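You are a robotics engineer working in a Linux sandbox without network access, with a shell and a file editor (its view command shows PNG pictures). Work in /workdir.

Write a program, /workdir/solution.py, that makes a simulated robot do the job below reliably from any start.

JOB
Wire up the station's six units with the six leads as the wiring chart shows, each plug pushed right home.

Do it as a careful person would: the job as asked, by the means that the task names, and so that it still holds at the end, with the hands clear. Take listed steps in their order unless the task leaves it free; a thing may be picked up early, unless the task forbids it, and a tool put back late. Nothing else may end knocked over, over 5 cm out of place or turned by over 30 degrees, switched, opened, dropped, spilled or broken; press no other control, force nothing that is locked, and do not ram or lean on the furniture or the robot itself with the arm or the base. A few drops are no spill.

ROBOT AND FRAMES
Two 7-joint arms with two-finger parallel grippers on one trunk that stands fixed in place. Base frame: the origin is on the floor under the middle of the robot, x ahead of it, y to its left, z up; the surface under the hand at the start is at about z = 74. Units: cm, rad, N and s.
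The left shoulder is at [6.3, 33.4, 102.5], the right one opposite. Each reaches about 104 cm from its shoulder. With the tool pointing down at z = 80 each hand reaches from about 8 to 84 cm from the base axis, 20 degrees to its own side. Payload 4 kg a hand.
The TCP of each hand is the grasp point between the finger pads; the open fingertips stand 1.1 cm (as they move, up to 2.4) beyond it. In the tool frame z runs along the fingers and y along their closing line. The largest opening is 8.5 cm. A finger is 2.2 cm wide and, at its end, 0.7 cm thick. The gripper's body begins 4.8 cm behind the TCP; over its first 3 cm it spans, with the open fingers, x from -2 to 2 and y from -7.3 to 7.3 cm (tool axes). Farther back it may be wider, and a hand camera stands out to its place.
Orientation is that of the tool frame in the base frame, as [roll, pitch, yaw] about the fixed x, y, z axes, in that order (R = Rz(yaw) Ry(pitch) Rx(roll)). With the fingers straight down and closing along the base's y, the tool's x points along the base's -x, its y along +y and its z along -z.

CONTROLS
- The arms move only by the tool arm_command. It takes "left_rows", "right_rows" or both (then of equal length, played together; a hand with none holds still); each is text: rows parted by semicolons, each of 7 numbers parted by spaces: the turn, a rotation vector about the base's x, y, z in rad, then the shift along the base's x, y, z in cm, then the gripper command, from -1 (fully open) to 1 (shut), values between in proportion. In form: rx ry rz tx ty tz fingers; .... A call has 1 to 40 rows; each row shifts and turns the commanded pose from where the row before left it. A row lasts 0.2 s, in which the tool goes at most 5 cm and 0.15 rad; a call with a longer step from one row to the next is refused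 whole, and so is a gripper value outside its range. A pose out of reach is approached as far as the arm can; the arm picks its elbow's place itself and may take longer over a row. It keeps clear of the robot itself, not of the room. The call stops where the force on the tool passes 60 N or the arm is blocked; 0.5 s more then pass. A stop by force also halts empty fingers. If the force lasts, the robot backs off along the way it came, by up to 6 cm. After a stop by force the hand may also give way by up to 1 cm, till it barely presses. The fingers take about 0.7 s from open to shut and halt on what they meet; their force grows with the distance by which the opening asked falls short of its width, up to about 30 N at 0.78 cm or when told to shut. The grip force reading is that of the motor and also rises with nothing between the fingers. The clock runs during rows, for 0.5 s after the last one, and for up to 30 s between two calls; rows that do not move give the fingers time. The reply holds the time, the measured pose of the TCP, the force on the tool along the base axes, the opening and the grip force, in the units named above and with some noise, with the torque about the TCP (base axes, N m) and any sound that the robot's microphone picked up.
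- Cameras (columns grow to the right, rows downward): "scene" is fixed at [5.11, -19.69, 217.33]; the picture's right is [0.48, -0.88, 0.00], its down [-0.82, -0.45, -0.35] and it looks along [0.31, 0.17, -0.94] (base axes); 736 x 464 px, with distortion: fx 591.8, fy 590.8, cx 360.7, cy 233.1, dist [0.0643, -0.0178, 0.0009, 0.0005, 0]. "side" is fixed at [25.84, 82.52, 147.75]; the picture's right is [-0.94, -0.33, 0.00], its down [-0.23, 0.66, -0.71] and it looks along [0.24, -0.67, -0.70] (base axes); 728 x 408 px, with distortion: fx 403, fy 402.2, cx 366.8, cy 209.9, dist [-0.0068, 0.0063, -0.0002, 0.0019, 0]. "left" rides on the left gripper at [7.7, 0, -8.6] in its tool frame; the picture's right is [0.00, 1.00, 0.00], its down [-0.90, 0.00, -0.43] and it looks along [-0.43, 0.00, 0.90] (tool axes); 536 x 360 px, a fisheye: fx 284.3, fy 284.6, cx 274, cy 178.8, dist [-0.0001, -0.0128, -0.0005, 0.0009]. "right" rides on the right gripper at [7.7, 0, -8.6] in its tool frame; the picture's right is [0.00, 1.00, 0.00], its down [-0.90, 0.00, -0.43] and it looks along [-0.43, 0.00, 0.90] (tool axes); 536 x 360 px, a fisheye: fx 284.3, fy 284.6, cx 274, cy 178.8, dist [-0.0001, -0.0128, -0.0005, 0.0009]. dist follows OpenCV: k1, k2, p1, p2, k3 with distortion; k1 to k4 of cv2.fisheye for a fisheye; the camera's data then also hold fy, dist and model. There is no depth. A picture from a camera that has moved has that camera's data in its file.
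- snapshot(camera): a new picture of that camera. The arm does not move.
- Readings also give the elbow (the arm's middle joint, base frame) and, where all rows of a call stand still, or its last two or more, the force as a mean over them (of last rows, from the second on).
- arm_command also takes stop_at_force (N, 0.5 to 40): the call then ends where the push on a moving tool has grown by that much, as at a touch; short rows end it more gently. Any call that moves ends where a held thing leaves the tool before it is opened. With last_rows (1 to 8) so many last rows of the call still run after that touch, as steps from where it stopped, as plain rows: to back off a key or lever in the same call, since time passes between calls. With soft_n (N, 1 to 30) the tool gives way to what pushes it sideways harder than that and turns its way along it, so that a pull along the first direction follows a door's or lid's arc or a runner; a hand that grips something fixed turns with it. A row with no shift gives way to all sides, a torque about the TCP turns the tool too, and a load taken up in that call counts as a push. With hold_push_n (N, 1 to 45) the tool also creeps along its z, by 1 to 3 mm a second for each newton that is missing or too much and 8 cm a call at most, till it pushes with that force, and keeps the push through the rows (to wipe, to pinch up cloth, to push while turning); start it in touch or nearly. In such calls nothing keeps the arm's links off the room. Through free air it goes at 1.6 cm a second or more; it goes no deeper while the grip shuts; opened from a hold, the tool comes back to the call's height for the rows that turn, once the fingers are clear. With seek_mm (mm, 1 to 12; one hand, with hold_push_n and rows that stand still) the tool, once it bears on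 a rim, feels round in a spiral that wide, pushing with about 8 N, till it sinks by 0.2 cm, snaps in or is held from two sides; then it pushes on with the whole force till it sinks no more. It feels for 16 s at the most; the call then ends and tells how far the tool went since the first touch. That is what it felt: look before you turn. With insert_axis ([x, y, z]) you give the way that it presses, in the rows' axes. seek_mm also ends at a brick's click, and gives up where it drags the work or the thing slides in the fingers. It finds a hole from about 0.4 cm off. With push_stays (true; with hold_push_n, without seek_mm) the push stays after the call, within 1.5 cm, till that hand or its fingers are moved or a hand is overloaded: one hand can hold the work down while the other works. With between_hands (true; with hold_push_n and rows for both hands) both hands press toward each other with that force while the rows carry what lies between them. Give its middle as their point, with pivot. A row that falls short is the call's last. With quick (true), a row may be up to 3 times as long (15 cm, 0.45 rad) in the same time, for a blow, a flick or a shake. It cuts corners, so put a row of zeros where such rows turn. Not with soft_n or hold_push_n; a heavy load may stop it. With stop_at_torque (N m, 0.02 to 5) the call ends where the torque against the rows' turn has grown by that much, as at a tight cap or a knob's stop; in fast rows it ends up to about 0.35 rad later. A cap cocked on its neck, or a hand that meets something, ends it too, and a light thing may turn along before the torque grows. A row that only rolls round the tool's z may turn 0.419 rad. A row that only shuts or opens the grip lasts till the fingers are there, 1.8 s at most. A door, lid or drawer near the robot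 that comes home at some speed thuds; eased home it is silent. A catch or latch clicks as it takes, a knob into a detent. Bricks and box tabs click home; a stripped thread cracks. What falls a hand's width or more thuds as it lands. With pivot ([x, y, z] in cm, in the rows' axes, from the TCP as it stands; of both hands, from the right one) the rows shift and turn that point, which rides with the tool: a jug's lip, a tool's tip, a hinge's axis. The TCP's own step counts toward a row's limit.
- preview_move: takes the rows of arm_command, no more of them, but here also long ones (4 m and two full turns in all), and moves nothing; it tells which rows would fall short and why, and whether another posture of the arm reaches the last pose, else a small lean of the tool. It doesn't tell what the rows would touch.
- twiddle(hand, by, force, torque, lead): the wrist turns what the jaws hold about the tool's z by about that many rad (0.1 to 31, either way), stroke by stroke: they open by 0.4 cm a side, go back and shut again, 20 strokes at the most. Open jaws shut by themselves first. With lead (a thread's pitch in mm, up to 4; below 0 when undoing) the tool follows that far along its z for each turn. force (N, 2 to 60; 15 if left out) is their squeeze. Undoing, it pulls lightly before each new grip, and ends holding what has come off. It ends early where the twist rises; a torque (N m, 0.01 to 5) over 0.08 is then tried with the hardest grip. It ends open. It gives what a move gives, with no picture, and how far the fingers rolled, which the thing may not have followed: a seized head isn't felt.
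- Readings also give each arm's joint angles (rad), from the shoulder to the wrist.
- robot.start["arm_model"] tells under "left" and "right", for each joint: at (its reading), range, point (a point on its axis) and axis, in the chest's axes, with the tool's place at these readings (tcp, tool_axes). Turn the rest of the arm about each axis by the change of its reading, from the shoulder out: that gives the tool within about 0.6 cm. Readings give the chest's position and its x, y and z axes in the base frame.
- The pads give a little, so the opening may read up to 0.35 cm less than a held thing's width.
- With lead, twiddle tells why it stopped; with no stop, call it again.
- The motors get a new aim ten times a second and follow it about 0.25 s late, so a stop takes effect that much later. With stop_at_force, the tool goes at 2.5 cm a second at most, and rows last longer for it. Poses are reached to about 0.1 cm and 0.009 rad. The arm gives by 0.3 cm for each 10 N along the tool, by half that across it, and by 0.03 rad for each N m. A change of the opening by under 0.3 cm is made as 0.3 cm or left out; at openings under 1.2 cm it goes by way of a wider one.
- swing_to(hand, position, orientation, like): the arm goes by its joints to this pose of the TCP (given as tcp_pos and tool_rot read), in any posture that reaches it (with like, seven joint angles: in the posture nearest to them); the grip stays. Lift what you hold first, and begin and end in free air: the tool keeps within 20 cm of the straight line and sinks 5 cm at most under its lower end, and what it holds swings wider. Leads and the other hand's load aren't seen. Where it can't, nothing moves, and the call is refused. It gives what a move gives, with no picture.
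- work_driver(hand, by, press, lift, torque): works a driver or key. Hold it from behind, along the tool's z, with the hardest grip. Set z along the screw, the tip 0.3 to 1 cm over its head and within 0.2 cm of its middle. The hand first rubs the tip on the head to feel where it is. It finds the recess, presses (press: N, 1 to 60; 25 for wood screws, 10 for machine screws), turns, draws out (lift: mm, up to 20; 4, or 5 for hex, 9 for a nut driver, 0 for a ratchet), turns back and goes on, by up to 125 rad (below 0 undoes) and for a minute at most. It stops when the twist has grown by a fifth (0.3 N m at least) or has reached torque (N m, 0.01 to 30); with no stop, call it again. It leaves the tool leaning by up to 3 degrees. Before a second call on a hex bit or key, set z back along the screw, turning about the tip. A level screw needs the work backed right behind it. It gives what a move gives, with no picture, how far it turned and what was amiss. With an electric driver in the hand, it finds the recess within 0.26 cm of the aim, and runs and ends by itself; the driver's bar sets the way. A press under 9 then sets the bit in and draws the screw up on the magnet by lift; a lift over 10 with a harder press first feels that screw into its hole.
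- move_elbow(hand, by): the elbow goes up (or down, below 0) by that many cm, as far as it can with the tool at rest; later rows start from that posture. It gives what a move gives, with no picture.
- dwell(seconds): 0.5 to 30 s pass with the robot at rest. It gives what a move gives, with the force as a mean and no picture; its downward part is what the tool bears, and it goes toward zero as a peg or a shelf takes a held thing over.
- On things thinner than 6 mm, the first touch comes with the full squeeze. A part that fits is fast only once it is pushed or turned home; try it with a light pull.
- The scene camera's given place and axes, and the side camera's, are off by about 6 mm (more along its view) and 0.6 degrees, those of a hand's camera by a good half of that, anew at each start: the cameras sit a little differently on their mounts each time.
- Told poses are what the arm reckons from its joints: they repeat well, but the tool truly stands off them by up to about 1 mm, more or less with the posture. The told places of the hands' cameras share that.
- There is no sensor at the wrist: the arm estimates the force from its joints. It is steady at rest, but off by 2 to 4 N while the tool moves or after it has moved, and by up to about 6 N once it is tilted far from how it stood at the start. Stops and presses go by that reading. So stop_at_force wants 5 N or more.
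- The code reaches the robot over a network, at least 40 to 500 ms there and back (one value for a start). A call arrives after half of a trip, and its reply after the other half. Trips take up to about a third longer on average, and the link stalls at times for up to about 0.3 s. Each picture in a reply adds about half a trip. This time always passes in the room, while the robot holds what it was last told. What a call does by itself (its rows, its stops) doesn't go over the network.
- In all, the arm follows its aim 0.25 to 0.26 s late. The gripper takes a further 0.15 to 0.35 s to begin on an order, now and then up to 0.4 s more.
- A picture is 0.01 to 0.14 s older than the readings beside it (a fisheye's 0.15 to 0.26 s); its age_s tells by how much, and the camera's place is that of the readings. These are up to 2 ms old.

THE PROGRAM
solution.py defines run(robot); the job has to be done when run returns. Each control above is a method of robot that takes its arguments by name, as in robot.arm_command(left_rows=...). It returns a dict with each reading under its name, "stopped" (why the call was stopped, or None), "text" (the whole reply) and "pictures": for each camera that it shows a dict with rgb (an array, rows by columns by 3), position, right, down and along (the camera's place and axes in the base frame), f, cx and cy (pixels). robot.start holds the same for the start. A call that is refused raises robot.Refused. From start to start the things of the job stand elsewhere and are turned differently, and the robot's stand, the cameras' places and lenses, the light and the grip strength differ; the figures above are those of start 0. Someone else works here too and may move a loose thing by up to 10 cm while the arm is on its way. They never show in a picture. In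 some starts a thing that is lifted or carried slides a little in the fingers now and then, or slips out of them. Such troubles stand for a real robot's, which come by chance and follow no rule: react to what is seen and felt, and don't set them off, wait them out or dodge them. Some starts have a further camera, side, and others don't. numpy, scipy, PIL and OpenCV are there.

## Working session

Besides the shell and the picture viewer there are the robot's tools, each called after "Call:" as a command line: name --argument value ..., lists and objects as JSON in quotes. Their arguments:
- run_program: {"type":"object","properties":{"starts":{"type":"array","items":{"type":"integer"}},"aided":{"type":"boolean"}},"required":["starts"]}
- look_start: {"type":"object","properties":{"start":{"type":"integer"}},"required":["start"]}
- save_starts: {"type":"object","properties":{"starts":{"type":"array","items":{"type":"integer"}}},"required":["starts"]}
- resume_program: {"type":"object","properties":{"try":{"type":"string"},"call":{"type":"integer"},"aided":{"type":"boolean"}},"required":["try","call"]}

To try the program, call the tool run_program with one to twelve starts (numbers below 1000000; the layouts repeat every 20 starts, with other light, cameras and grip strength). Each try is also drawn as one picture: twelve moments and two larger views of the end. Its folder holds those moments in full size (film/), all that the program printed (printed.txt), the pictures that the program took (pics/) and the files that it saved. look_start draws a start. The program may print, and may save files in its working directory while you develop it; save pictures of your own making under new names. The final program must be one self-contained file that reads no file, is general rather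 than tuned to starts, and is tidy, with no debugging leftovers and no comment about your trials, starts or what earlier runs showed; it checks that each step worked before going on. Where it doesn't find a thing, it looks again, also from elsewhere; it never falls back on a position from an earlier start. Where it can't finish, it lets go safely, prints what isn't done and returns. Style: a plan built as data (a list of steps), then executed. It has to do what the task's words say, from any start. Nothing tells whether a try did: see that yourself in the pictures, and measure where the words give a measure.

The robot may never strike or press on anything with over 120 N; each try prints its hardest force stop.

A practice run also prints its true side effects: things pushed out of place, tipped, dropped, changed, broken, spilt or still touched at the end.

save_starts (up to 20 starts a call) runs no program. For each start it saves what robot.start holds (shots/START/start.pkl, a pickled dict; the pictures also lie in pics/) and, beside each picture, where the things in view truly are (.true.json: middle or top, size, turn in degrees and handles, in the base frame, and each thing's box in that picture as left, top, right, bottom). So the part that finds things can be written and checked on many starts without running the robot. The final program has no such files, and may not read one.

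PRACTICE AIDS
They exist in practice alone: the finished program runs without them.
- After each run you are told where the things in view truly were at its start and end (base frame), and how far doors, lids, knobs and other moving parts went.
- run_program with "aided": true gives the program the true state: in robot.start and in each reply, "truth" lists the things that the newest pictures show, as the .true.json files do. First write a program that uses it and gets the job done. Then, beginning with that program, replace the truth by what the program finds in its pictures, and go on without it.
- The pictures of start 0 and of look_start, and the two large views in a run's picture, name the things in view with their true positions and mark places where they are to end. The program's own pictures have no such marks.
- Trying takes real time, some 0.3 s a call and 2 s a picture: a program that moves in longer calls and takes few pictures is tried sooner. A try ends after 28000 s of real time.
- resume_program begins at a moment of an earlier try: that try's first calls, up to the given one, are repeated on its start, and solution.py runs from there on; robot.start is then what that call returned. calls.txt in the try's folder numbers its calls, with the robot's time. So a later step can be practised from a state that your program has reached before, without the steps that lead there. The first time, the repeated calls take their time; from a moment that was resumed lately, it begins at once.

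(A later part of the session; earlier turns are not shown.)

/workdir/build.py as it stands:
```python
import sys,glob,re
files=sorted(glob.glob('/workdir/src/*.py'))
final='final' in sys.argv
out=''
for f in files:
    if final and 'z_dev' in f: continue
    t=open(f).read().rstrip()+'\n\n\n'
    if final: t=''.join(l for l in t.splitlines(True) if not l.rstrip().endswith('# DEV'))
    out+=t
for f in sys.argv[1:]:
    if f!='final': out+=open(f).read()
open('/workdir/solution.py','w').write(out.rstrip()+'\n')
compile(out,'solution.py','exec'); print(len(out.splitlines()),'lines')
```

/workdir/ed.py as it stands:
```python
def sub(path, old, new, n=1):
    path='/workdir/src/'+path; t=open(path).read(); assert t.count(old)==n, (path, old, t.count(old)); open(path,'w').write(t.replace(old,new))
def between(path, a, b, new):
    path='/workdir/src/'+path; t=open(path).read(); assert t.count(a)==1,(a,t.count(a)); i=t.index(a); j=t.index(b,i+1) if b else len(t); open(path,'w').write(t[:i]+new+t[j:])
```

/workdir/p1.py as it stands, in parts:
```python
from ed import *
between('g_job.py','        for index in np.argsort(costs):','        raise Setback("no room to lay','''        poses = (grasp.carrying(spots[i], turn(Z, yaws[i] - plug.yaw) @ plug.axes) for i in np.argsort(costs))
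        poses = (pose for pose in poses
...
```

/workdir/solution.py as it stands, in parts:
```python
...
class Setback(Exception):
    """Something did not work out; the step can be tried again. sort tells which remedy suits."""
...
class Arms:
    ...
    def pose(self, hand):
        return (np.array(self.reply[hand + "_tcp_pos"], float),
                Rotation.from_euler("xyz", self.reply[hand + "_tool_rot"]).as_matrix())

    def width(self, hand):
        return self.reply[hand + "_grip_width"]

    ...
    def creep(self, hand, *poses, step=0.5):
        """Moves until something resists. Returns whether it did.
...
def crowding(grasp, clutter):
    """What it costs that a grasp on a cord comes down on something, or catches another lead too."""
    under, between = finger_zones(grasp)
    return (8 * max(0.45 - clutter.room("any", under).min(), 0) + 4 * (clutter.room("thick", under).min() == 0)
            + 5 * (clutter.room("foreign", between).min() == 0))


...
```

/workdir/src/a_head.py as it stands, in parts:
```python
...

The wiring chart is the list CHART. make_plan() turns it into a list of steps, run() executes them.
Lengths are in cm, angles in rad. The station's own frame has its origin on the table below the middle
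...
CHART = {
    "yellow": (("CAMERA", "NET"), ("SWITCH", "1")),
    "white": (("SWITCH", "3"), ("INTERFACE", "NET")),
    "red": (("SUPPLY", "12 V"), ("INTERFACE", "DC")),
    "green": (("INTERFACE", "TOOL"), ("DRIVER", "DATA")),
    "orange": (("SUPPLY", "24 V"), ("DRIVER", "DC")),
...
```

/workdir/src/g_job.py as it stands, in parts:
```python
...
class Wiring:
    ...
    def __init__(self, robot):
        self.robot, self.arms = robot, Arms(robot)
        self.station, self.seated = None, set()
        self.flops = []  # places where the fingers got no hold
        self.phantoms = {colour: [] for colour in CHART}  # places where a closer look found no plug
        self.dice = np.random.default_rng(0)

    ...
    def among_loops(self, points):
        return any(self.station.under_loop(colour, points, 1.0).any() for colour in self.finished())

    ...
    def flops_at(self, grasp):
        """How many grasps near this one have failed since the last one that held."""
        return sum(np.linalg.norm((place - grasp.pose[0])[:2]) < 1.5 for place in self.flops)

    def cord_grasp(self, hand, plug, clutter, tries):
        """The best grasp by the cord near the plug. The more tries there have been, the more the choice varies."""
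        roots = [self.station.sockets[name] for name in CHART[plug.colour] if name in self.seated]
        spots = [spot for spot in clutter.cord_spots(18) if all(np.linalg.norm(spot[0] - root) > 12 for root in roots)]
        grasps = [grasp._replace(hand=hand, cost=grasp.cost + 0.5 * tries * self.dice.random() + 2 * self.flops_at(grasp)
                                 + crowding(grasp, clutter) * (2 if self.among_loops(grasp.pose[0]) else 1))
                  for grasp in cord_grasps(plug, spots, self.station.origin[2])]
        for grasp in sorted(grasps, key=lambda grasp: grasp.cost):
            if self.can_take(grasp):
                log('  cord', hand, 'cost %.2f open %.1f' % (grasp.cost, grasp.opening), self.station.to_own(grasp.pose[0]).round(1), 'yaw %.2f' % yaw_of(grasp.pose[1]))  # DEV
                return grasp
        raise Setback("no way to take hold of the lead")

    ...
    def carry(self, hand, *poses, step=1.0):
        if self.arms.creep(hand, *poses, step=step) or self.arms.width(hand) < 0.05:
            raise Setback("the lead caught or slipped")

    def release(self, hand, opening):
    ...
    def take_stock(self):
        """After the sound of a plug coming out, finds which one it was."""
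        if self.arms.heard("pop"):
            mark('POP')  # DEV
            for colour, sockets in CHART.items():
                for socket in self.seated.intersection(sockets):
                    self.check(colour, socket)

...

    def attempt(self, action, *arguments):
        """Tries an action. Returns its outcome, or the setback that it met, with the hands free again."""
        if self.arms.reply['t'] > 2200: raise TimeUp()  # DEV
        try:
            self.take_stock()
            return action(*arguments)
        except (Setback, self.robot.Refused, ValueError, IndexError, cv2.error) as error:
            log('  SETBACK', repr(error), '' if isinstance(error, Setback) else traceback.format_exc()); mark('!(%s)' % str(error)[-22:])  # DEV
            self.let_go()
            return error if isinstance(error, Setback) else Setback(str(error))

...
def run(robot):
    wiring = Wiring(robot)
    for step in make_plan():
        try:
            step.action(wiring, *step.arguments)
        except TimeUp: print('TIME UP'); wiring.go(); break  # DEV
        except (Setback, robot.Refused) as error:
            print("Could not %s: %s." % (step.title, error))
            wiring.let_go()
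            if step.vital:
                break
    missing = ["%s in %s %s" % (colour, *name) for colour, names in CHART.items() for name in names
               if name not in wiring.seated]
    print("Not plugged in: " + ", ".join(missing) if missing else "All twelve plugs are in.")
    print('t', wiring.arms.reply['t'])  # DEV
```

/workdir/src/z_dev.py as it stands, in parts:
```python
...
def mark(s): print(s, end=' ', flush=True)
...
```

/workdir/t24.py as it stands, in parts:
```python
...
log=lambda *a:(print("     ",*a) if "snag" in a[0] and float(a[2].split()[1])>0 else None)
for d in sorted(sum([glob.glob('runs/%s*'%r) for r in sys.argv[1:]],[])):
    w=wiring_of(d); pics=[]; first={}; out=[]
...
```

```bash
cd /workdir && cat > /tmp/e.py <<'E'
from ed import *
sub('a_head.py','The wiring chart is the list CHART.','The wiring chart is the table CHART.')
sub('g_job.py','''        grasps = [grasp._replace(hand=hand, cost=grasp.cost + 0.5 * tries * self.dice.random() + 2 * self.flops_at(grasp)
                                 + crowding(grasp, clutter) * (2 if self.among_loops(grasp.pose[0]) else 1))
''','''        grasps = [grasp._replace(hand=hand, cost=grasp.cost + 0.5 * tries * self.dice.random()
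                                 + crowding(grasp, clutter) * (2 if self.among_loops(grasp.pose[0]) else 1)
                                 + 2 * self.flops_at(grasp))
''')
sub('g_job.py','''        self.station, self.seated = None, set()
''','''        self.troubles = Setback, robot.Refused, ValueError, IndexError, cv2.error  # the last three: a useless picture
        self.station, self.seated = None, set()
''')
sub('g_job.py','except (Setback, self.robot.Refused, ValueError, IndexError, cv2.error) as error:','except self.troubles as error:')
sub('g_job.py','except (Setback, robot.Refused) as error:','except wiring.troubles as error:')
E
PYTHONPATH=. python3 /tmp/e.py && python3 build.py final && awk 'length>120{print FILENAME": "FNR": "length}' solution.py; grep -n "def let_go" -A9 solution.py; tail -32 solution.py
```

```text
1521 lines
1235:    def let_go(self):
1236-        """Sets down whatever a hand holds, and raises the hand."""
1237-        for hand in HANDS:
1238-            (place, axes), shut = self.arms.aim[hand], self.arms.opening[hand] == 0
1239-            if shut and self.arms.width(hand) > 0.05 and place[2] > self.station.origin[2] + 3.2:
1240-                self.arms.creep(hand, (np.array([*place[:2], self.station.origin[2] + 2.9]), axes))
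1241-            if shut or place[2] < TABLE_Z + 13:
1242-                self.release(hand, self.arms.width(hand) + 1.0 if shut else self.arms.opening[hand])
1243-
1244-    def lay_down(self, grasp, errand):
        raise Setback("not seen to be right home: " + ", ".join(amiss))


Step = namedtuple("Step", "title action arguments vital")


def make_plan():
    plan = [Step("get the arms ready", Wiring.get_ready, (), True),
            Step("find the station", Wiring.find_station, (), True),
            Step("feel the table's height", Wiring.feel_table, (), True),
            Step("measure the sockets", Wiring.measure_sockets, (), True)]
    for colour in ("yellow", "white", "green", "orange", "black", "red"):
        plan += [Step("untangle the %s lead" % colour, Wiring.untangle, (colour,), False),
                 Step("make room for the %s lead" % colour, Wiring.make_room, (colour,), False),
                 Step("connect the %s lead" % colour, Wiring.connect, (colour,), False)]
    return plan + [Step("check every plug", Wiring.check_all, (), False),
                   Step("take the hands away", Wiring.go, (), False)]


def run(robot):
    wiring = Wiring(robot)
    for step in make_plan():
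        try:
            step.action(wiring, *step.arguments)
        except wiring.troubles as error:
            print("Could not %s: %s." % (step.title, error))
            wiring.let_go()
            if step.vital:
                break
    missing = ["%s in %s %s" % (colour, *name) for colour, names in CHART.items() for name in names
               if name not in wiring.seated]
    print("Not plugged in: " + ", ".join(missing) if missing else "All twelve plugs are in.")
```

```bash
cd /workdir && cp solution.py old/final_033.py && rm -rf old/src_033 && cp -r src old/src_033
```

```text
(no output)
```

Call:
run_program --starts '[200,201,202,203,204,205,206,207,208,209]'

```text
start 200: the program ran to its end; ended at 880 s after 483 calls; force stops 0; side effects: none; picture: runs/033_start200/film.png
truly, at the start (base frame, cm): yellow lead middle [51.6, 29.4, 74.5]; yellow plug middle [55.3, 45.3, 74.7], turned -8.0 degrees; yellow plug middle [50.6, 13.1, 74.7], turned 172.0 degrees; white lead middle [48.4, 14.3, 74.3]; white plug middle [47.9, 30.5, 74.8], turned 6.0 degrees; white plug middle [51.9, -1.7, 74.7], turned -173.0 degrees; red lead middle [44.7, 35.8, 74.2]; red plug middle [38.6, 50.4, 74.6], turned 23.0 degrees; red plug middle [51.2, 21.1, 74.6], turned -157.0 degrees; green lead middle [46.8, -26.3, 74.2]; green plug middle [44.0, -10.6, 74.5], turned 10.0 degrees; green plug middle [49.5, -42.0, 74.5], turned -170.0 degrees; orange lead middle [40.0, -19.8, 74.2]; orange plug middle [38.4, -4.0, 74.6], turned 6.0 degrees; orange plug middle [41.6, -35.7, 74.6], turned -174.0 degrees; black lead middle [39.3, -17.7, 74.3]
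truly, at the end (base frame, cm): yellow lead middle [46.8, 32.2, 77.0]; yellow plug middle [55.5, 36.5, 78.0], turned -90.0 degrees; yellow plug middle [55.5, 26.5, 78.0], turned -90.0 degrees; white lead middle [47.1, 14.5, 76.5]; white plug middle [55.5, 18.5, 78.0], turned -90.0 degrees; white plug middle [55.5, 9.3, 78.1], turned -90.0 degrees; red lead middle [47.2, -1.3, 76.1]; red plug middle [55.3, 5.0, 78.0], turned -90.0 degrees; red plug middle [55.3, -8.7, 78.0], turned -90.0 degrees; green lead middle [48.9, -10.8, 76.9]; green plug middle [55.2, 0.7, 78.0], turned -88.0 degrees; green plug middle [55.2, -22.5, 78.0], turned -91.0 degrees; orange lead middle [47.1, -21.3, 76.8]; orange plug middle [55.3, -13.3, 78.0], turned -89.0 degrees; orange plug middle [55.3, -26.5, 78.0], turned -90.0 degrees; black lead middle [46.7, -34.4, 76.7]
All twelve plugs are in.

start 201: the program ran to its end; ended at 797 s after 461 calls; force stops 0; side effects: none; picture: runs/033_start201/film.png
truly, at the start (base frame, cm): yellow lead middle [65.2, 19.2, 74.3]; yellow plug middle [67.7, 35.2, 74.7], turned -6.0 degrees; yellow plug middle [64.5, 2.9, 74.7], turned 174.0 degrees; white lead middle [47.2, 6.2, 74.3]; white plug middle [47.8, 22.4, 74.7], turned -4.0 degrees; white plug middle [45.7, -10.0, 74.7], turned 176.0 degrees; red lead middle [43.9, 16.8, 74.2]; red plug middle [43.0, 32.6, 74.6], turned 4.0 degrees; red plug middle [45.2, 0.7, 74.6], turned -176.0 degrees; green lead middle [59.9, -29.9, 74.2]; green plug middle [61.6, -14.1, 74.5], turned -7.0 degrees; green plug middle [58.0, -45.8, 74.5], turned 173.0 degrees; orange lead middle [45.8, -20.3, 74.2]; orange plug middle [40.9, -5.3, 74.6], turned 18.0 degrees; orange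 plug middle [50.7, -35.4, 74.6], turned -164.0 degrees; black lead middle [45.0, -34.2, 74.4]
truly, at the end (base frame, cm): yellow lead middle [57.0, 22.9, 76.4]; yellow plug middle [65.6, 26.5, 78.0], turned -90.0 degrees; yellow plug middle [65.5, 16.5, 78.0], turned -90.0 degrees; white lead middle [57.0, 5.0, 76.7]; white plug middle [65.6, 8.5, 78.0], turned -90.0 degrees; white plug middle [65.5, -0.7, 78.0], turned -90.0 degrees; red lead middle [57.0, -11.6, 76.5]; red plug middle [65.3, -5.0, 78.0], turned -89.0 degrees; red plug middle [65.3, -18.7, 78.0], turned -90.0 degrees; green lead middle [58.8, -20.8, 76.9]; green plug middle [65.2, -9.3, 78.0], turned -90.0 degrees; green plug middle [65.2, -32.5, 78.0], turned -91.0 degrees; orange lead middle [57.1, -31.3, 76.8]; orange plug middle [65.3, -23.3, 78.0], turned -90.0 degrees; orange plug middle [65.3, -36.5, 78.0], turned -90.0 degrees; black lead middle [56.7, -47.0, 76.6]
All twelve plugs are in.

start 202: the program ran to its end; ended at 908 s after 409 calls; force stops 0; side effects: none; picture: runs/033_start202/film.png
truly, at the start (base frame, cm): yellow lead middle [45.4, 15.8, 74.4]; yellow plug middle [45.2, 31.5, 74.8], turned -5.0 degrees; yellow plug middle [46.4, 0.0, 74.7], turned -177.0 degrees; white lead middle [42.0, 23.8, 74.4]; white plug middle [41.1, 39.9, 74.7], turned 5.0 degrees; white plug middle [43.6, 7.7, 74.7], turned -173.0 degrees; red lead middle [33.7, 18.5, 74.2]; red plug middle [35.0, 34.3, 74.6], turned -4.0 degrees; red plug middle [32.8, 2.4, 74.6], turned 176.0 degrees; green lead middle [47.9, -19.1, 74.2]; green plug middle [51.7, -3.6, 74.5], turned -14.0 degrees; green plug middle [44.0, -34.6, 74.5], turned 166.0 degrees; orange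 lead middle [37.1, -17.8, 74.2]; orange plug middle [39.6, -2.0, 74.6], turned -9.0 degrees; orange plug middle [34.6, -33.6, 74.6], turned 171.0 degrees; black lead middle [39.5, -30.0, 74.3]
truly, at the end (base frame, cm): yellow lead middle [47.0, 31.2, 76.1]; yellow plug middle [55.5, 36.5, 78.0], turned -90.0 degrees; yellow plug middle [55.5, 26.5, 78.0], turned -90.0 degrees; white lead middle [47.0, 14.6, 76.6]; white plug middle [55.5, 18.5, 78.0], turned -90.0 degrees; white plug middle [55.5, 9.3, 78.1], turned -90.0 degrees; red lead middle [47.0, -1.5, 76.6]; red plug middle [55.3, 5.0, 78.0], turned -90.0 degrees; red plug middle [55.3, -8.7, 78.0], turned -90.0 degrees; green lead middle [48.8, -10.9, 76.8]; green plug middle [55.2, 0.7, 78.0], turned -90.0 degrees; green plug middle [55.3, -22.5, 78.0], turned -91.0 degrees; orange lead middle [48.2, -22.6, 76.3]; orange plug middle [55.3, -13.3, 78.0], turned -90.0 degrees; orange plug middle [55.3, -26.5, 78.0], turned -90.0 degrees; black lead middle [47.0, -34.7, 76.7]
All twelve plugs are in.

start 203: the program ran to its end; ended at 692 s after 397 calls; force stops 0; side effects: none; picture: runs/033_start203/film.png
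truly, at the start (base frame, cm): yellow lead middle [64.6, 22.4, 74.3]; yellow plug middle [68.7, 38.1, 74.7], turned -15.0 degrees; yellow plug middle [60.5, 6.7, 74.7], turned 165.0 degrees; white lead middle [49.8, 16.6, 74.3]; white plug middle [53.7, 32.4, 74.7], turned -13.0 degrees; white plug middle [46.2, 0.7, 74.7], turned 167.0 degrees; red lead middle [47.8, 27.0, 74.2]; red plug middle [50.4, 42.7, 74.6], turned -9.0 degrees; red plug middle [45.6, 11.1, 74.6], turned 171.0 degrees; green lead middle [62.2, -22.1, 74.2]; green plug middle [59.8, -6.4, 74.5], turned 9.0 degrees; green plug middle [64.6, -37.9, 74.5], turned -171.0 degrees; orange lead middle [66.2, -33.6, 74.5]; orange plug middle [68.7, -17.6, 74.6], turned -5.0 degrees; orange plug middle [65.6, -49.4, 74.6], turned 175.0 degrees; black lead middle [48.9, -23.0, 74.2]
truly, at the end (base frame, cm): yellow lead middle [61.9, 32.9, 76.7]; yellow plug middle [70.5, 36.5, 78.0], turned -90.0 degrees; yellow plug middle [70.5, 26.5, 78.0], turned -90.0 degrees; white lead middle [62.0, 14.6, 76.8]; white plug middle [70.5, 18.5, 78.1], turned -90.0 degrees; white plug middle [70.5, 9.3, 78.0], turned -90.0 degrees; red lead middle [62.0, -1.4, 76.8]; red plug middle [70.3, 5.0, 78.0], turned -90.0 degrees; red plug middle [70.3, -8.7, 78.0], turned -90.0 degrees; green lead middle [63.8, -10.8, 76.9]; green plug middle [70.2, 0.7, 78.0], turned -89.0 degrees; green plug middle [70.3, -22.5, 78.0], turned -90.0 degrees; orange lead middle [62.0, -21.2, 76.5]; orange plug middle [70.3, -13.3, 78.0], turned -90.0 degrees; orange plug middle [70.3, -26.5, 78.0], turned -90.0 degrees; black lead middle [61.7, -37.0, 76.6]
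All twelve plugs are in.

start 204: the program ran to its end; ended at 834 s after 417 calls; force stops 0; side effects: none; picture: runs/033_start204/film.png
truly, at the start (base frame, cm): yellow lead middle [48.6, 4.1, 74.3]; yellow plug middle [49.6, 20.4, 74.7], turned -4.0 degrees; yellow plug middle [47.5, -12.1, 74.7], turned 176.0 degrees; white lead middle [38.3, 2.8, 74.3]; white plug middle [35.7, 18.6, 74.7], turned 9.0 degrees; white plug middle [40.3, -13.2, 74.7], turned -176.0 degrees; red lead middle [37.0, -4.6, 74.5]; red plug middle [34.1, 10.8, 74.6], turned -164.0 degrees; red plug middle [37.1, -20.6, 74.6], turned -1.0 degrees; green lead middle [47.5, -34.8, 74.2]; green plug middle [46.2, -18.9, 74.5], turned 4.0 degrees; green plug middle [48.6, -50.7, 74.5], turned -176.0 degrees; orange lead middle [36.3, -26.8, 74.7]; orange plug middle [33.0, -11.4, 74.6], turned 19.0 degrees; orange plug middle [38.1, -42.8, 74.6], turned -174.0 degrees; black lead middle [44.6, -47.4, 74.2]
truly, at the end (base frame, cm): yellow lead middle [46.9, 17.8, 76.5]; yellow plug middle [55.5, 21.5, 78.0], turned -90.0 degrees; yellow plug middle [55.5, 11.5, 78.0], turned -90.0 degrees; white lead middle [47.0, -0.4, 76.6]; white plug middle [55.6, 3.5, 78.0], turned -90.0 degrees; white plug middle [55.5, -5.7, 78.0], turned -90.0 degrees; red lead middle [46.6, -17.1, 77.2]; red plug middle [55.3, -10.0, 78.0], turned 90.0 degrees; red plug middle [55.3, -23.7, 78.0], turned 90.0 degrees; green lead middle [48.8, -25.8, 77.1]; green plug middle [55.3, -14.3, 78.0], turned -90.0 degrees; green plug middle [55.3, -37.5, 78.0], turned -90.0 degrees; orange lead middle [47.0, -36.1, 77.0]; orange plug middle [55.3, -28.3, 77.9], turned -91.0 degrees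; orange plug middle [55.3, -41.5, 78.0], turned -90.0 degrees; black lead middle [46.7, -51.9, 76.6]
All twelve plugs are in.

start 205: the program ran to its end; ended at 739 s after 420 calls; force stops 0; side effects: none; picture: runs/033_start205/film.png
truly, at the start (base frame, cm): yellow lead middle [44.3, 1.4, 74.3]; yellow plug middle [48.0, 17.2, 74.7], turned -13.0 degrees; yellow plug middle [40.5, -14.4, 74.7], turned 167.0 degrees; white lead middle [34.8, 13.8, 74.3]; white plug middle [32.3, 29.9, 74.7], turned 10.0 degrees; white plug middle [37.7, -2.2, 74.7], turned -170.0 degrees; red lead middle [40.2, 21.0, 74.2]; red plug middle [39.7, 36.8, 74.6], turned 2.0 degrees; red plug middle [41.1, 4.9, 74.6], turned -178.0 degrees; green lead middle [51.6, -32.5, 74.2]; green plug middle [53.7, -16.8, 74.5], turned -8.0 degrees; green plug middle [49.4, -48.4, 74.5], turned 172.0 degrees; orange lead middle [44.2, -32.8, 74.2]; orange plug middle [49.4, -17.7, 74.6], turned -19.0 degrees; orange plug middle [39.1, -47.9, 74.6], turned 161.0 degrees; black lead middle [30.9, -31.2, 74.2]
truly, at the end (base frame, cm): yellow lead middle [46.9, 22.8, 76.6]; yellow plug middle [55.5, 26.5, 78.0], turned -90.0 degrees; yellow plug middle [55.5, 16.5, 78.0], turned -90.0 degrees; white lead middle [47.0, 4.6, 76.8]; white plug middle [55.5, 8.5, 78.1], turned -90.0 degrees; white plug middle [55.5, -0.7, 78.0], turned -90.0 degrees; red lead middle [47.0, -11.4, 76.5]; red plug middle [55.3, -5.0, 78.0], turned -90.0 degrees; red plug middle [55.3, -18.7, 78.0], turned -91.0 degrees; green lead middle [48.7, -20.8, 77.0]; green plug middle [55.2, -9.3, 78.0], turned -90.0 degrees; green plug middle [55.2, -32.5, 78.0], turned -91.0 degrees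; orange lead middle [47.1, -31.2, 76.7]; orange plug middle [55.3, -23.3, 78.0], turned -90.0 degrees; orange plug middle [55.3, -36.5, 78.0], turned -90.0 degrees; black lead middle [46.7, -47.0, 76.5]
All twelve plugs are in.

start 206: the program ran to its end; ended at 683 s after 394 calls; force stops 0; side effects: none; picture: runs/033_start206/film.png
truly, at the start (base frame, cm): yellow lead middle [47.1, 3.5, 74.3]; yellow plug middle [45.5, 19.8, 74.7], turned 5.0 degrees; yellow plug middle [48.6, -12.6, 74.7], turned -175.0 degrees; white lead middle [33.0, 2.2, 74.3]; white plug middle [35.0, 18.4, 74.7], turned -8.0 degrees; white plug middle [30.3, -13.8, 74.7], turned 172.0 degrees; red lead middle [30.2, 12.9, 74.2]; red plug middle [30.3, 28.8, 74.6], turned 0.0 degrees; red plug middle [30.4, -3.2, 74.6], turned -180.0 degrees; green lead middle [44.5, -48.1, 74.2]; green plug middle [41.8, -32.4, 74.5], turned 10.0 degrees; green plug middle [47.2, -63.9, 74.5], turned -170.0 degrees; orange lead middle [38.0, -36.8, 74.2]; orange plug middle [45.4, -22.5, 74.6], turned -22.0 degrees; orange plug middle [33.4, -52.1, 74.6], turned 158.0 degrees; black lead middle [29.2, -42.8, 74.2]
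truly, at the end (base frame, cm): yellow lead middle [41.9, 12.8, 76.5]; yellow plug middle [50.5, 16.5, 78.0], turned -90.0 degrees; yellow plug middle [50.5, 6.5, 78.0], turned -90.0 degrees; white lead middle [42.0, -5.1, 76.7]; white plug middle [50.5, -1.5, 78.0], turned -90.0 degrees; white plug middle [50.5, -10.7, 78.0], turned -90.0 degrees; red lead middle [42.0, -21.4, 76.8]; red plug middle [50.3, -15.0, 78.0], turned -90.0 degrees; red plug middle [50.3, -28.7, 78.0], turned -90.0 degrees; green lead middle [43.8, -30.8, 77.0]; green plug middle [50.3, -19.3, 78.0], turned -90.0 degrees; green plug middle [50.3, -42.5, 78.0], turned -90.0 degrees; orange lead middle [42.0, -40.7, 76.8]; orange plug middle [50.3, -33.3, 78.0], turned -90.0 degrees; orange plug middle [50.3, -46.5, 78.0], turned -90.0 degrees; black lead middle [41.7, -56.9, 76.6]
All twelve plugs are in.

start 207: the program ran to its end; ended at 950 s after 612 calls; force stops 0; side effects: none; picture: runs/033_start207/film.png
truly, at the start (base frame, cm): yellow lead middle [50.5, 32.3, 74.4]; yellow plug middle [57.6, 46.7, 74.7], turned -20.0 degrees; yellow plug middle [46.6, 16.1, 74.7], turned 160.0 degrees; white lead middle [33.5, 21.6, 74.3]; white plug middle [36.5, 36.8, 74.7], turned 10.0 degrees; white plug middle [24.9, 8.5, 74.7], turned 146.0 degrees; red lead middle [33.9, 10.9, 74.4]; red plug middle [28.8, 26.0, 74.6], turned 17.0 degrees; red plug middle [39.5, -4.2, 74.6], turned -163.0 degrees; green lead middle [43.3, -18.9, 74.2]; green plug middle [47.2, -3.5, 74.5], turned -15.0 degrees; green plug middle [39.2, -34.4, 74.5], turned 165.0 degrees; orange lead middle [43.8, -31.2, 74.2]; orange plug middle [47.7, -15.7, 74.6], turned -14.0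 degrees; orange plug middle [39.9, -46.7, 74.6], turned 166.0 degrees; black lead middle [27.9, -17.7, 74.2]
truly, at the end (base frame, cm): yellow lead middle [42.1, 33.5, 76.3]; yellow plug middle [50.5, 36.5, 78.0], turned -90.0 degrees; yellow plug middle [50.5, 26.5, 78.0], turned -90.0 degrees; white lead middle [42.3, 12.5, 76.4]; white plug middle [50.5, 18.5, 78.0], turned -89.0 degrees; white plug middle [50.5, 9.3, 78.0], turned -89.0 degrees; red lead middle [41.5, -2.1, 77.1]; red plug middle [50.3, 5.0, 78.0], turned 90.0 degrees; red plug middle [50.3, -8.7, 78.0], turned 89.0 degrees; green lead middle [43.7, -10.9, 77.0]; green plug middle [50.2, 0.7, 78.0], turned -90.0 degrees; green plug middle [50.2, -22.5, 78.0], turned -91.0 degrees; orange lead middle [42.2, -21.3, 76.8]; orange plug middle [50.3, -13.3, 78.0], turned -90.0 degrees; orange plug middle [50.3, -26.5, 78.0], turned -90.0 degrees; black lead middle [41.7, -36.9, 76.6]
All twelve plugs are in.

start 208: the program ran to its end; ended at 838 s after 405 calls; force stops 0; side effects: none; picture: runs/033_start208/film.png
truly, at the start (base frame, cm): yellow lead middle [53.9, 26.7, 74.3]; yellow plug middle [50.5, 42.7, 74.7], turned 12.0 degrees; yellow plug middle [57.4, 10.9, 74.7], turned -168.0 degrees; white lead middle [41.7, 19.0, 74.3]; white plug middle [41.4, 35.2, 74.7], turned 2.0 degrees; white plug middle [42.3, 2.7, 74.7], turned -178.0 degrees; red lead middle [40.2, 30.6, 74.6]; red plug middle [45.7, 45.3, 74.6], turned -17.0 degrees; red plug middle [36.2, 14.8, 74.6], turned 163.0 degrees; green lead middle [55.5, -12.3, 74.2]; green plug middle [55.9, 3.6, 74.5], turned -2.0 degrees; green plug middle [54.9, -28.3, 74.5], turned 178.0 degrees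; orange lead middle [44.7, -24.5, 74.2]; orange plug middle [44.1, -8.5, 74.6], turned 2.0 degrees; orange plug middle [45.4, -40.5, 74.6], turned -178.0 degrees; black lead middle [39.1, -17.0, 74.2]
truly, at the end (base frame, cm): yellow lead middle [51.9, 32.8, 76.5]; yellow plug middle [60.5, 36.5, 78.0], turned -90.0 degrees; yellow plug middle [60.6, 26.5, 78.0], turned -90.0 degrees; white lead middle [52.0, 14.8, 76.6]; white plug middle [60.5, 18.5, 78.0], turned -90.0 degrees; white plug middle [60.5, 9.3, 78.0], turned -90.0 degrees; red lead middle [51.9, -1.2, 76.9]; red plug middle [60.3, 5.0, 78.0], turned -90.0 degrees; red plug middle [60.3, -8.7, 78.0], turned -90.0 degrees; green lead middle [53.8, -10.8, 77.0]; green plug middle [60.2, 0.7, 78.0], turned -89.0 degrees; green plug middle [60.2, -22.5, 78.0], turned -90.0 degrees; orange lead middle [52.1, -21.2, 76.7]; orange plug middle [60.3, -13.3, 78.0], turned -90.0 degrees; orange plug middle [60.3, -26.5, 78.0], turned -90.0 degrees; black lead middle [51.7, -37.0, 76.6]
All twelve plugs are in.

start 209: the program ran to its end; ended at 694 s after 375 calls; force stops 0; side effects: none; picture: runs/033_start209/film.png
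truly, at the start (base frame, cm): yellow lead middle [59.3, 7.6, 74.3]; yellow plug middle [60.4, 23.8, 74.7], turned -4.0 degrees; yellow plug middle [58.2, -8.6, 74.7], turned 176.0 degrees; white lead middle [48.9, 9.9, 74.3]; white plug middle [45.9, 25.8, 74.7], turned 11.0 degrees; white plug middle [52.3, -6.0, 74.7], turned -169.0 degrees; red lead middle [45.2, -2.6, 74.2]; red plug middle [45.2, 13.2, 74.6], turned 1.0 degrees; red plug middle [45.7, -18.7, 74.6], turned -179.0 degrees; green lead middle [59.6, -41.4, 74.2]; green plug middle [57.0, -25.7, 74.5], turned 9.0 degrees; green plug middle [62.1, -57.2, 74.5], turned -171.0 degrees; orange lead middle [50.9, -37.3, 74.2]; orange plug middle [49.1, -21.4, 74.6], turned 7.0 degrees; orange plug middle [52.8, -53.2, 74.6], turned -173.0 degrees; black lead middle [48.4, -45.0, 74.2]
truly, at the end (base frame, cm): yellow lead middle [56.9, 17.8, 76.6]; yellow plug middle [65.5, 21.5, 78.0], turned -90.0 degrees; yellow plug middle [65.5, 11.5, 78.0], turned -90.0 degrees; white lead middle [57.0, -0.4, 76.8]; white plug middle [65.5, 3.5, 78.0], turned -90.0 degrees; white plug middle [65.5, -5.7, 78.0], turned -90.0 degrees; red lead middle [57.0, -16.4, 76.6]; red plug middle [65.3, -10.0, 78.0], turned -90.0 degrees; red plug middle [65.3, -23.7, 78.0], turned -90.0 degrees; green lead middle [58.8, -25.8, 76.9]; green plug middle [65.2, -14.3, 78.0], turned -90.0 degrees; green plug middle [65.2, -37.5, 78.0], turned -90.0 degrees; orange lead middle [57.1, -36.2, 76.7]; orange plug middle [65.3, -28.3, 78.0], turned -90.0 degrees; orange plug middle [65.3, -41.5, 78.0], turned -90.0 degrees; black lead middle [56.7, -52.1, 76.6]
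All twelve plugs are in.
```

```bash
cd /workdir; ls runs/033_start200/; ls runs/033_start200/pics | tail -30; tail -8 runs/033_start200/calls.txt | cut -c1-250; for d in runs/033_start*; do echo $d $(grep -c "left the tool" $d/calls.txt) $(grep -c -i "pop" $d/calls.txt) $(grep -c -i "thud" $d/calls.txt) $(grep -c -i "snap[^s]" $d/calls.txt); done
```

```text
calls.txt
film
film.png
pics
printed.txt
solution.py
489_left.json
489_left.png
492_left.json
492_left.png
509_left.json
509_left.png
511_left.json
511_left.png
514_left.json
514_left.png
516_left.json
516_left.png
518_left.json
518_left.png
520_right.json
520_right.png
522_left.json
522_left.png
524_left.json
524_left.png
526_right.json
526_right.png
528_right.json
528_right.png
530_right.json
530_right.png
532_right.json
532_right.png
534_right.json
534_right.png
476 870.9 s snapshot
477 872.9 s arm_command
478 873.1 s snapshot
479 874.6 s arm_command
480 874.8 s snapshot
481 876.8 s arm_command
482 877.0 s snapshot
483 879.6 s arm_command
runs/033_start200 0 0 0 0
runs/033_start201 0 0 0 0
runs/033_start202 0 0 0 0
runs/033_start203 0 0 0 0
runs/033_start204 0 0 0 0
runs/033_start205 0 0 0 0
runs/033_start206 0 0 0 0
runs/033_start207 0 0 0 0
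runs/033_start208 0 0 0 0
runs/033_start209 0 0 0 0
```

```bash
cd /workdir && cat > endv.py <<'E'
"""endv.py PREFIX idx... -> v.png: the program's last check pictures (index from the end) of each try"""
import cv2,glob,sys,numpy as np
idx=[int(a) for a in sys.argv[2:]] or [-2,-1]
tiles=[]
for d in sorted(glob.glob('runs/%s*'%sys.argv[1])):
    fs=sorted(glob.glob(d+'/pics/*.png'),key=lambda f:int(f.split('/')[-1].split('_')[0]))
    for i in idx:
        im=cv2.imread(fs[i])[::-1,::-1]
        h,w=im.shape[:2]
        c=im[40:200,w//2-110:w//2+110].copy()
        c=cv2.resize(c,None,fx=1.45,fy=1.45,interpolation=cv2.INTER_CUBIC)
        cv2.putText(c,d.split('start')[1]+' %d'%i,(3,c.shape[0]-6),0,0.5,(0,255,255),1)
        tiles.append(c)
while len(tiles)%4: tiles.append(np.zeros_like(tiles[0]))
cv2.imwrite('v.png',np.vstack([np.hstack(tiles[i:i+4]) for i in range(0,len(tiles),4)]))
E
python3 endv.py 033 -2 -1; cp v.png v1.png; python3 endv.py 033_start20[047] -8 -7; cp v.png v2.png
```

```text
(no output)
```

View /workdir/v1.png

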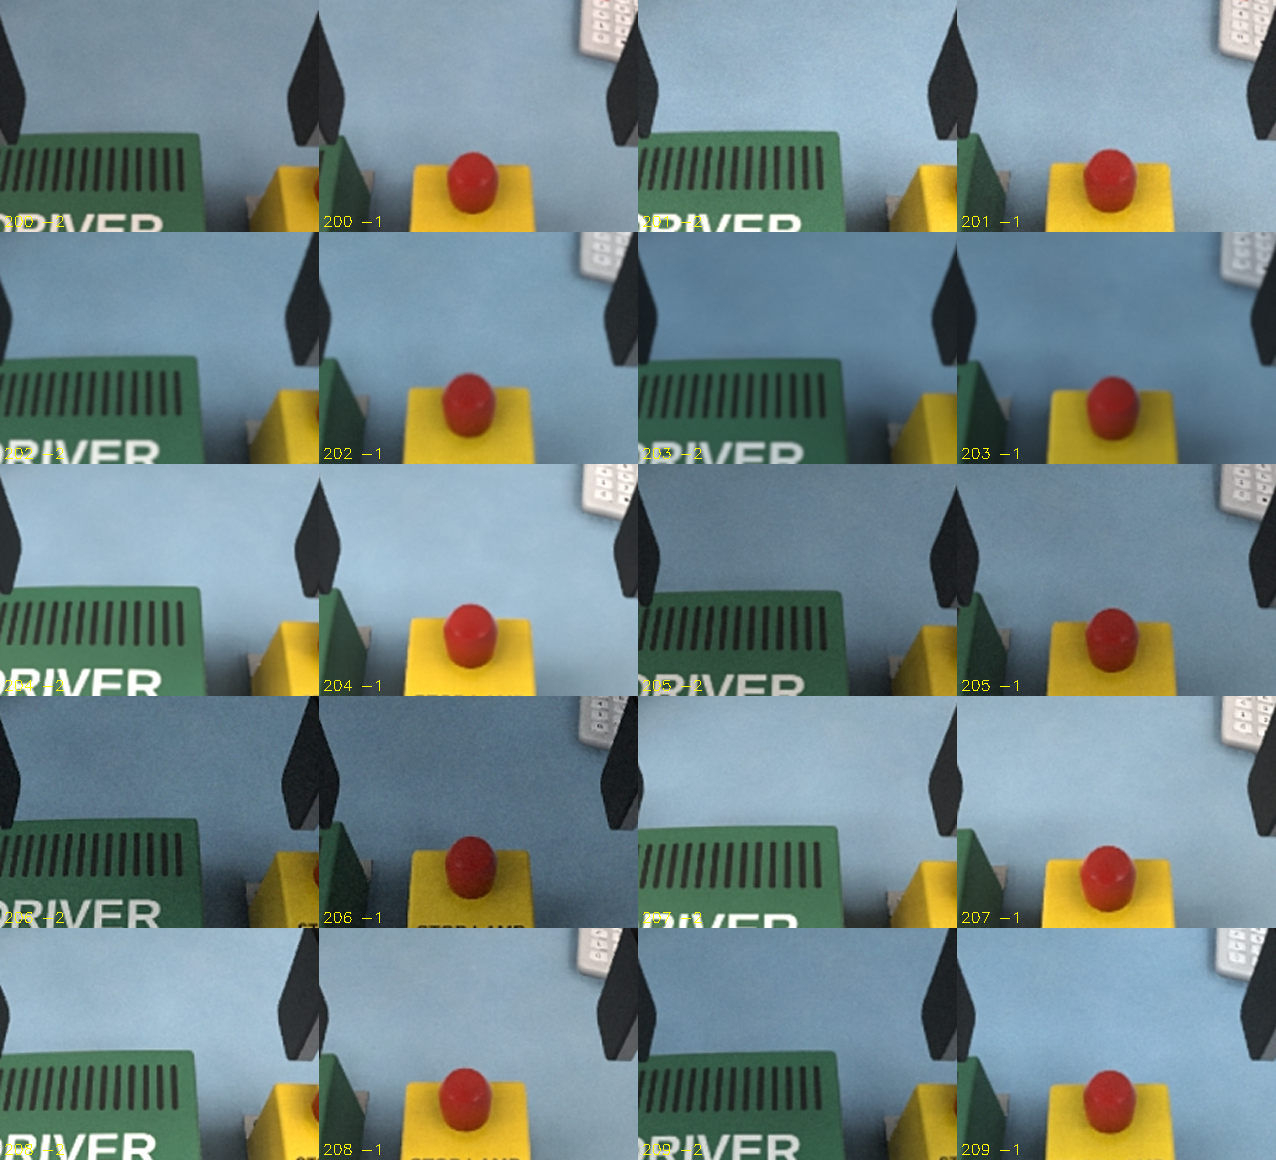

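View /workdir/v2.png

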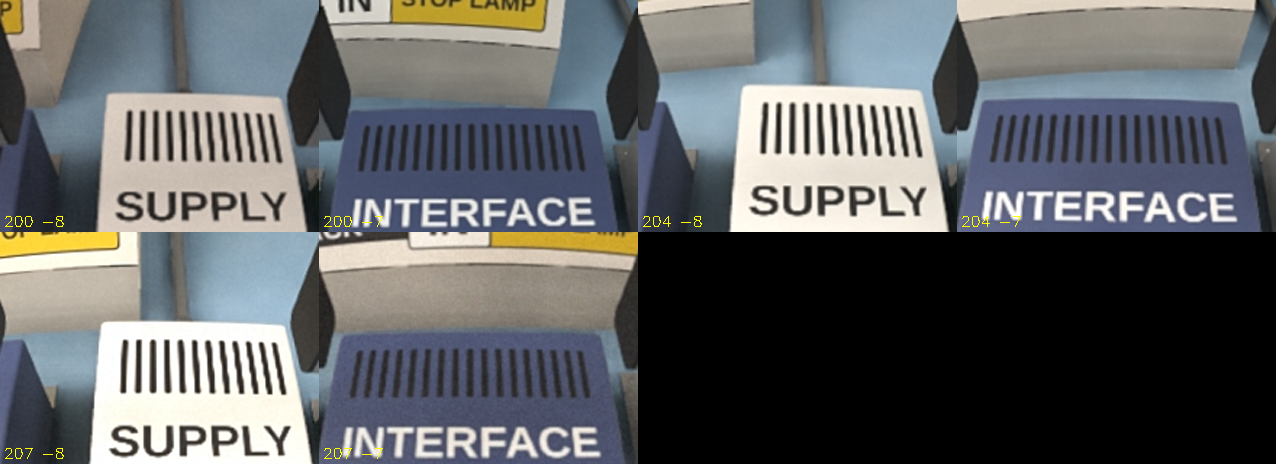

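```bash
cd /workdir && sed -i 's/c=im\[40:200,w\/\/2-110:w\/\/2+110\]/c=im[215:335,w\/\/2-80:w\/\/2+80]/; s/fx=1.45,fy=1.45/fx=2,fy=2/' endv.py && python3 endv.py 033 -2 -1; cp v.png v1.png; python3 endv.py 033_start20[047] -8 -7; cp v.png v2.png
```

```text
(no output)
```

View /workdir/v1.png

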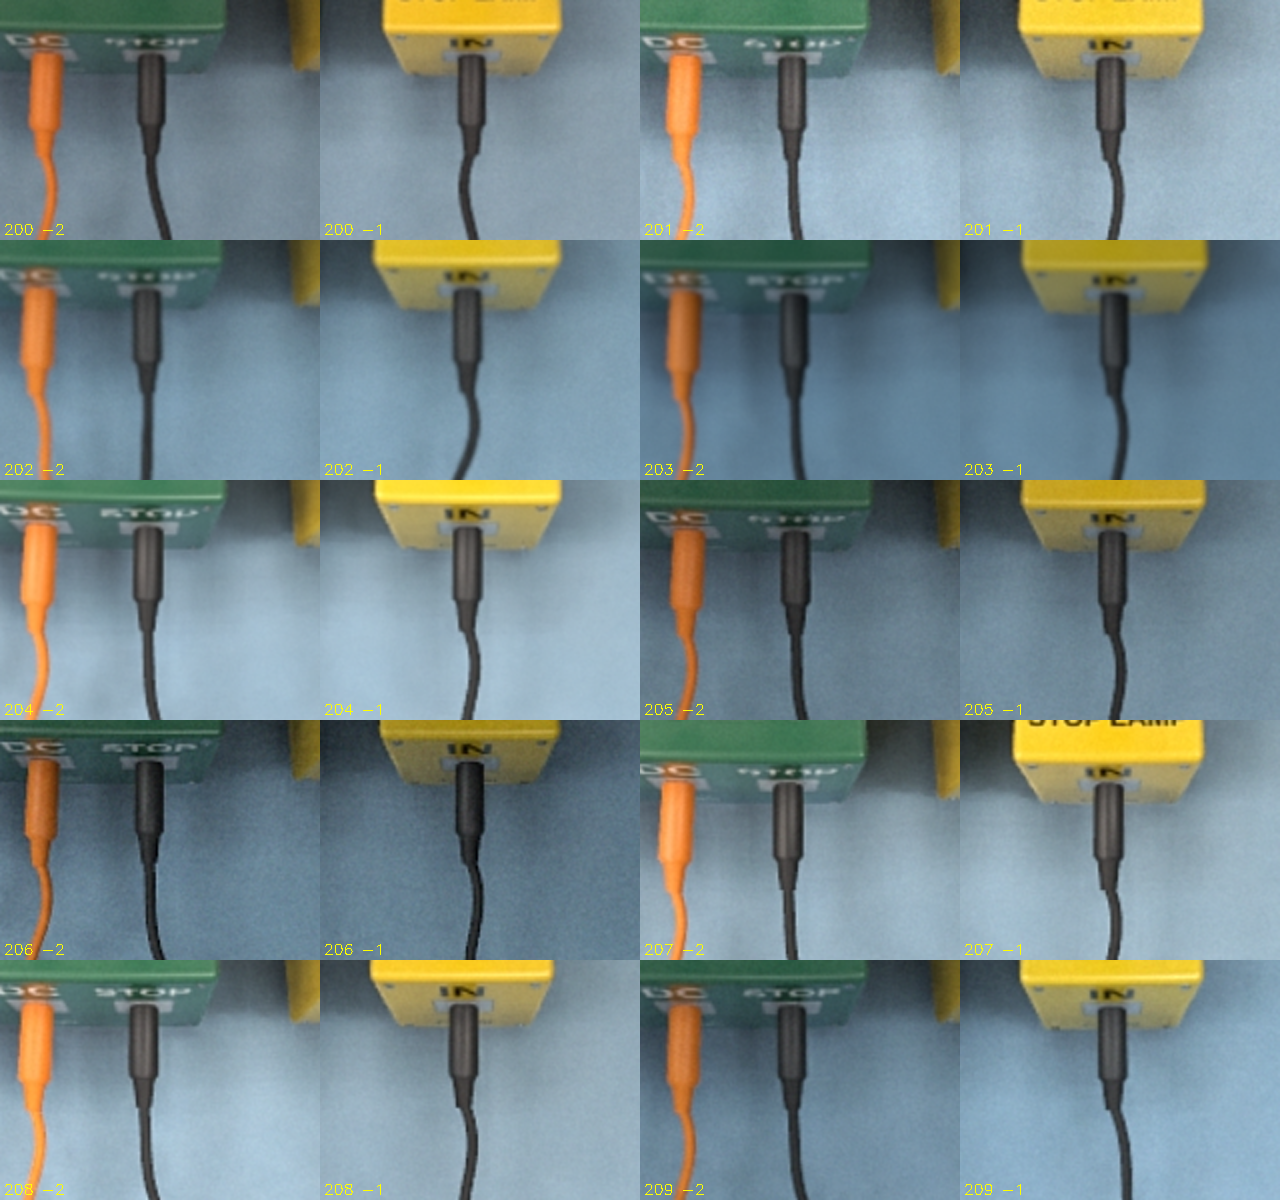

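View /workdir/v2.png

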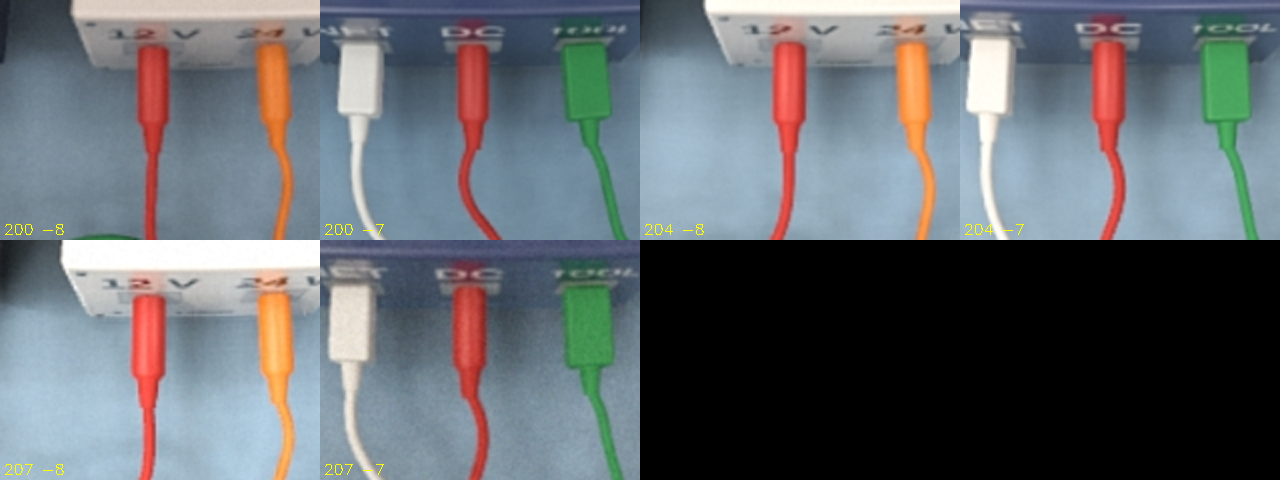

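```bash
cd /workdir && cat > /tmp/e.py <<'E'
from ed import *
sub('g_job.py','''        if self.arms.creep(hand, *poses, step=step) or self.arms.width(hand) < 0.05:
            raise Setback("the lead caught or slipped")
''','''        stopped = self.arms.creep(hand, *poses, step=step)
        if self.arms.width(hand) < 0.05:
            raise Setback("the lead slipped out of the fingers")
        if stopped:
            raise Setback("the lead caught on something")
''')
sub('g_job.py','''mark('!(%s)' % str(error)[-22:])  # DEV
''','''mark('!(%s)' % str(error)[-22:])  # DEV
            print("Setback with the %s lead: %s." % (colour, error))
''')
sub('g_job.py','''    def attempt(self, action, *arguments):
        """Tries an action. Returns''','''    def attempt(self, action, colour, *arguments):
        """Tries an action for a lead. Returns''')
sub('g_job.py','''            return action(*arguments)
''','''            return action(colour, *arguments)
''')
sub('g_job.py','''            mark('POP')  # DEV
''','''            print("A plug was heard to come out.")
''')
E
PYTHONPATH=. python3 /tmp/e.py && python3 build.py final && awk 'length>120{print FILENAME": "FNR": "length}' solution.py; grep -n "self.attempt" solution.py; diff old/final_033.py solution.py; cp solution.py old/final_034.py; rm -rf old/src_034; cp -r src old/src_034
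```

```text
1526 lines
1377:            outcome = self.attempt(action, colour, setbacks)
1475:            outcome = self.attempt(self.advance, colour, history)
1487:                        if socket in self.seated and self.attempt(self.check, colour, socket) is not True]
1492:                self.attempt(self.connect, colour)
1226,1227c1226,1230
<         if self.arms.creep(hand, *poses, step=step) or self.arms.width(hand) < 0.05:
<             raise Setback("the lead caught or slipped")
---
>         stopped = self.arms.creep(hand, *poses, step=step)
>         if self.arms.width(hand) < 0.05:
>             raise Setback("the lead slipped out of the fingers")
>         if stopped:
>             raise Setback("the lead caught on something")
1352a1356
>             print("A plug was heard to come out.")
1359,1360c1363,1364
<     def attempt(self, action, *arguments):
<         """Tries an action. Returns its outcome, or the setback that it met, with the hands free again."""
---
>     def attempt(self, action, colour, *arguments):
>         """Tries an action for a lead. Returns its outcome, or the setback that it met, with the hands free again."""
1363c1367
<             return action(*arguments)
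---
>             return action(colour, *arguments)
1364a1369
>             print("Setback with the %s lead: %s." % (colour, error))
```

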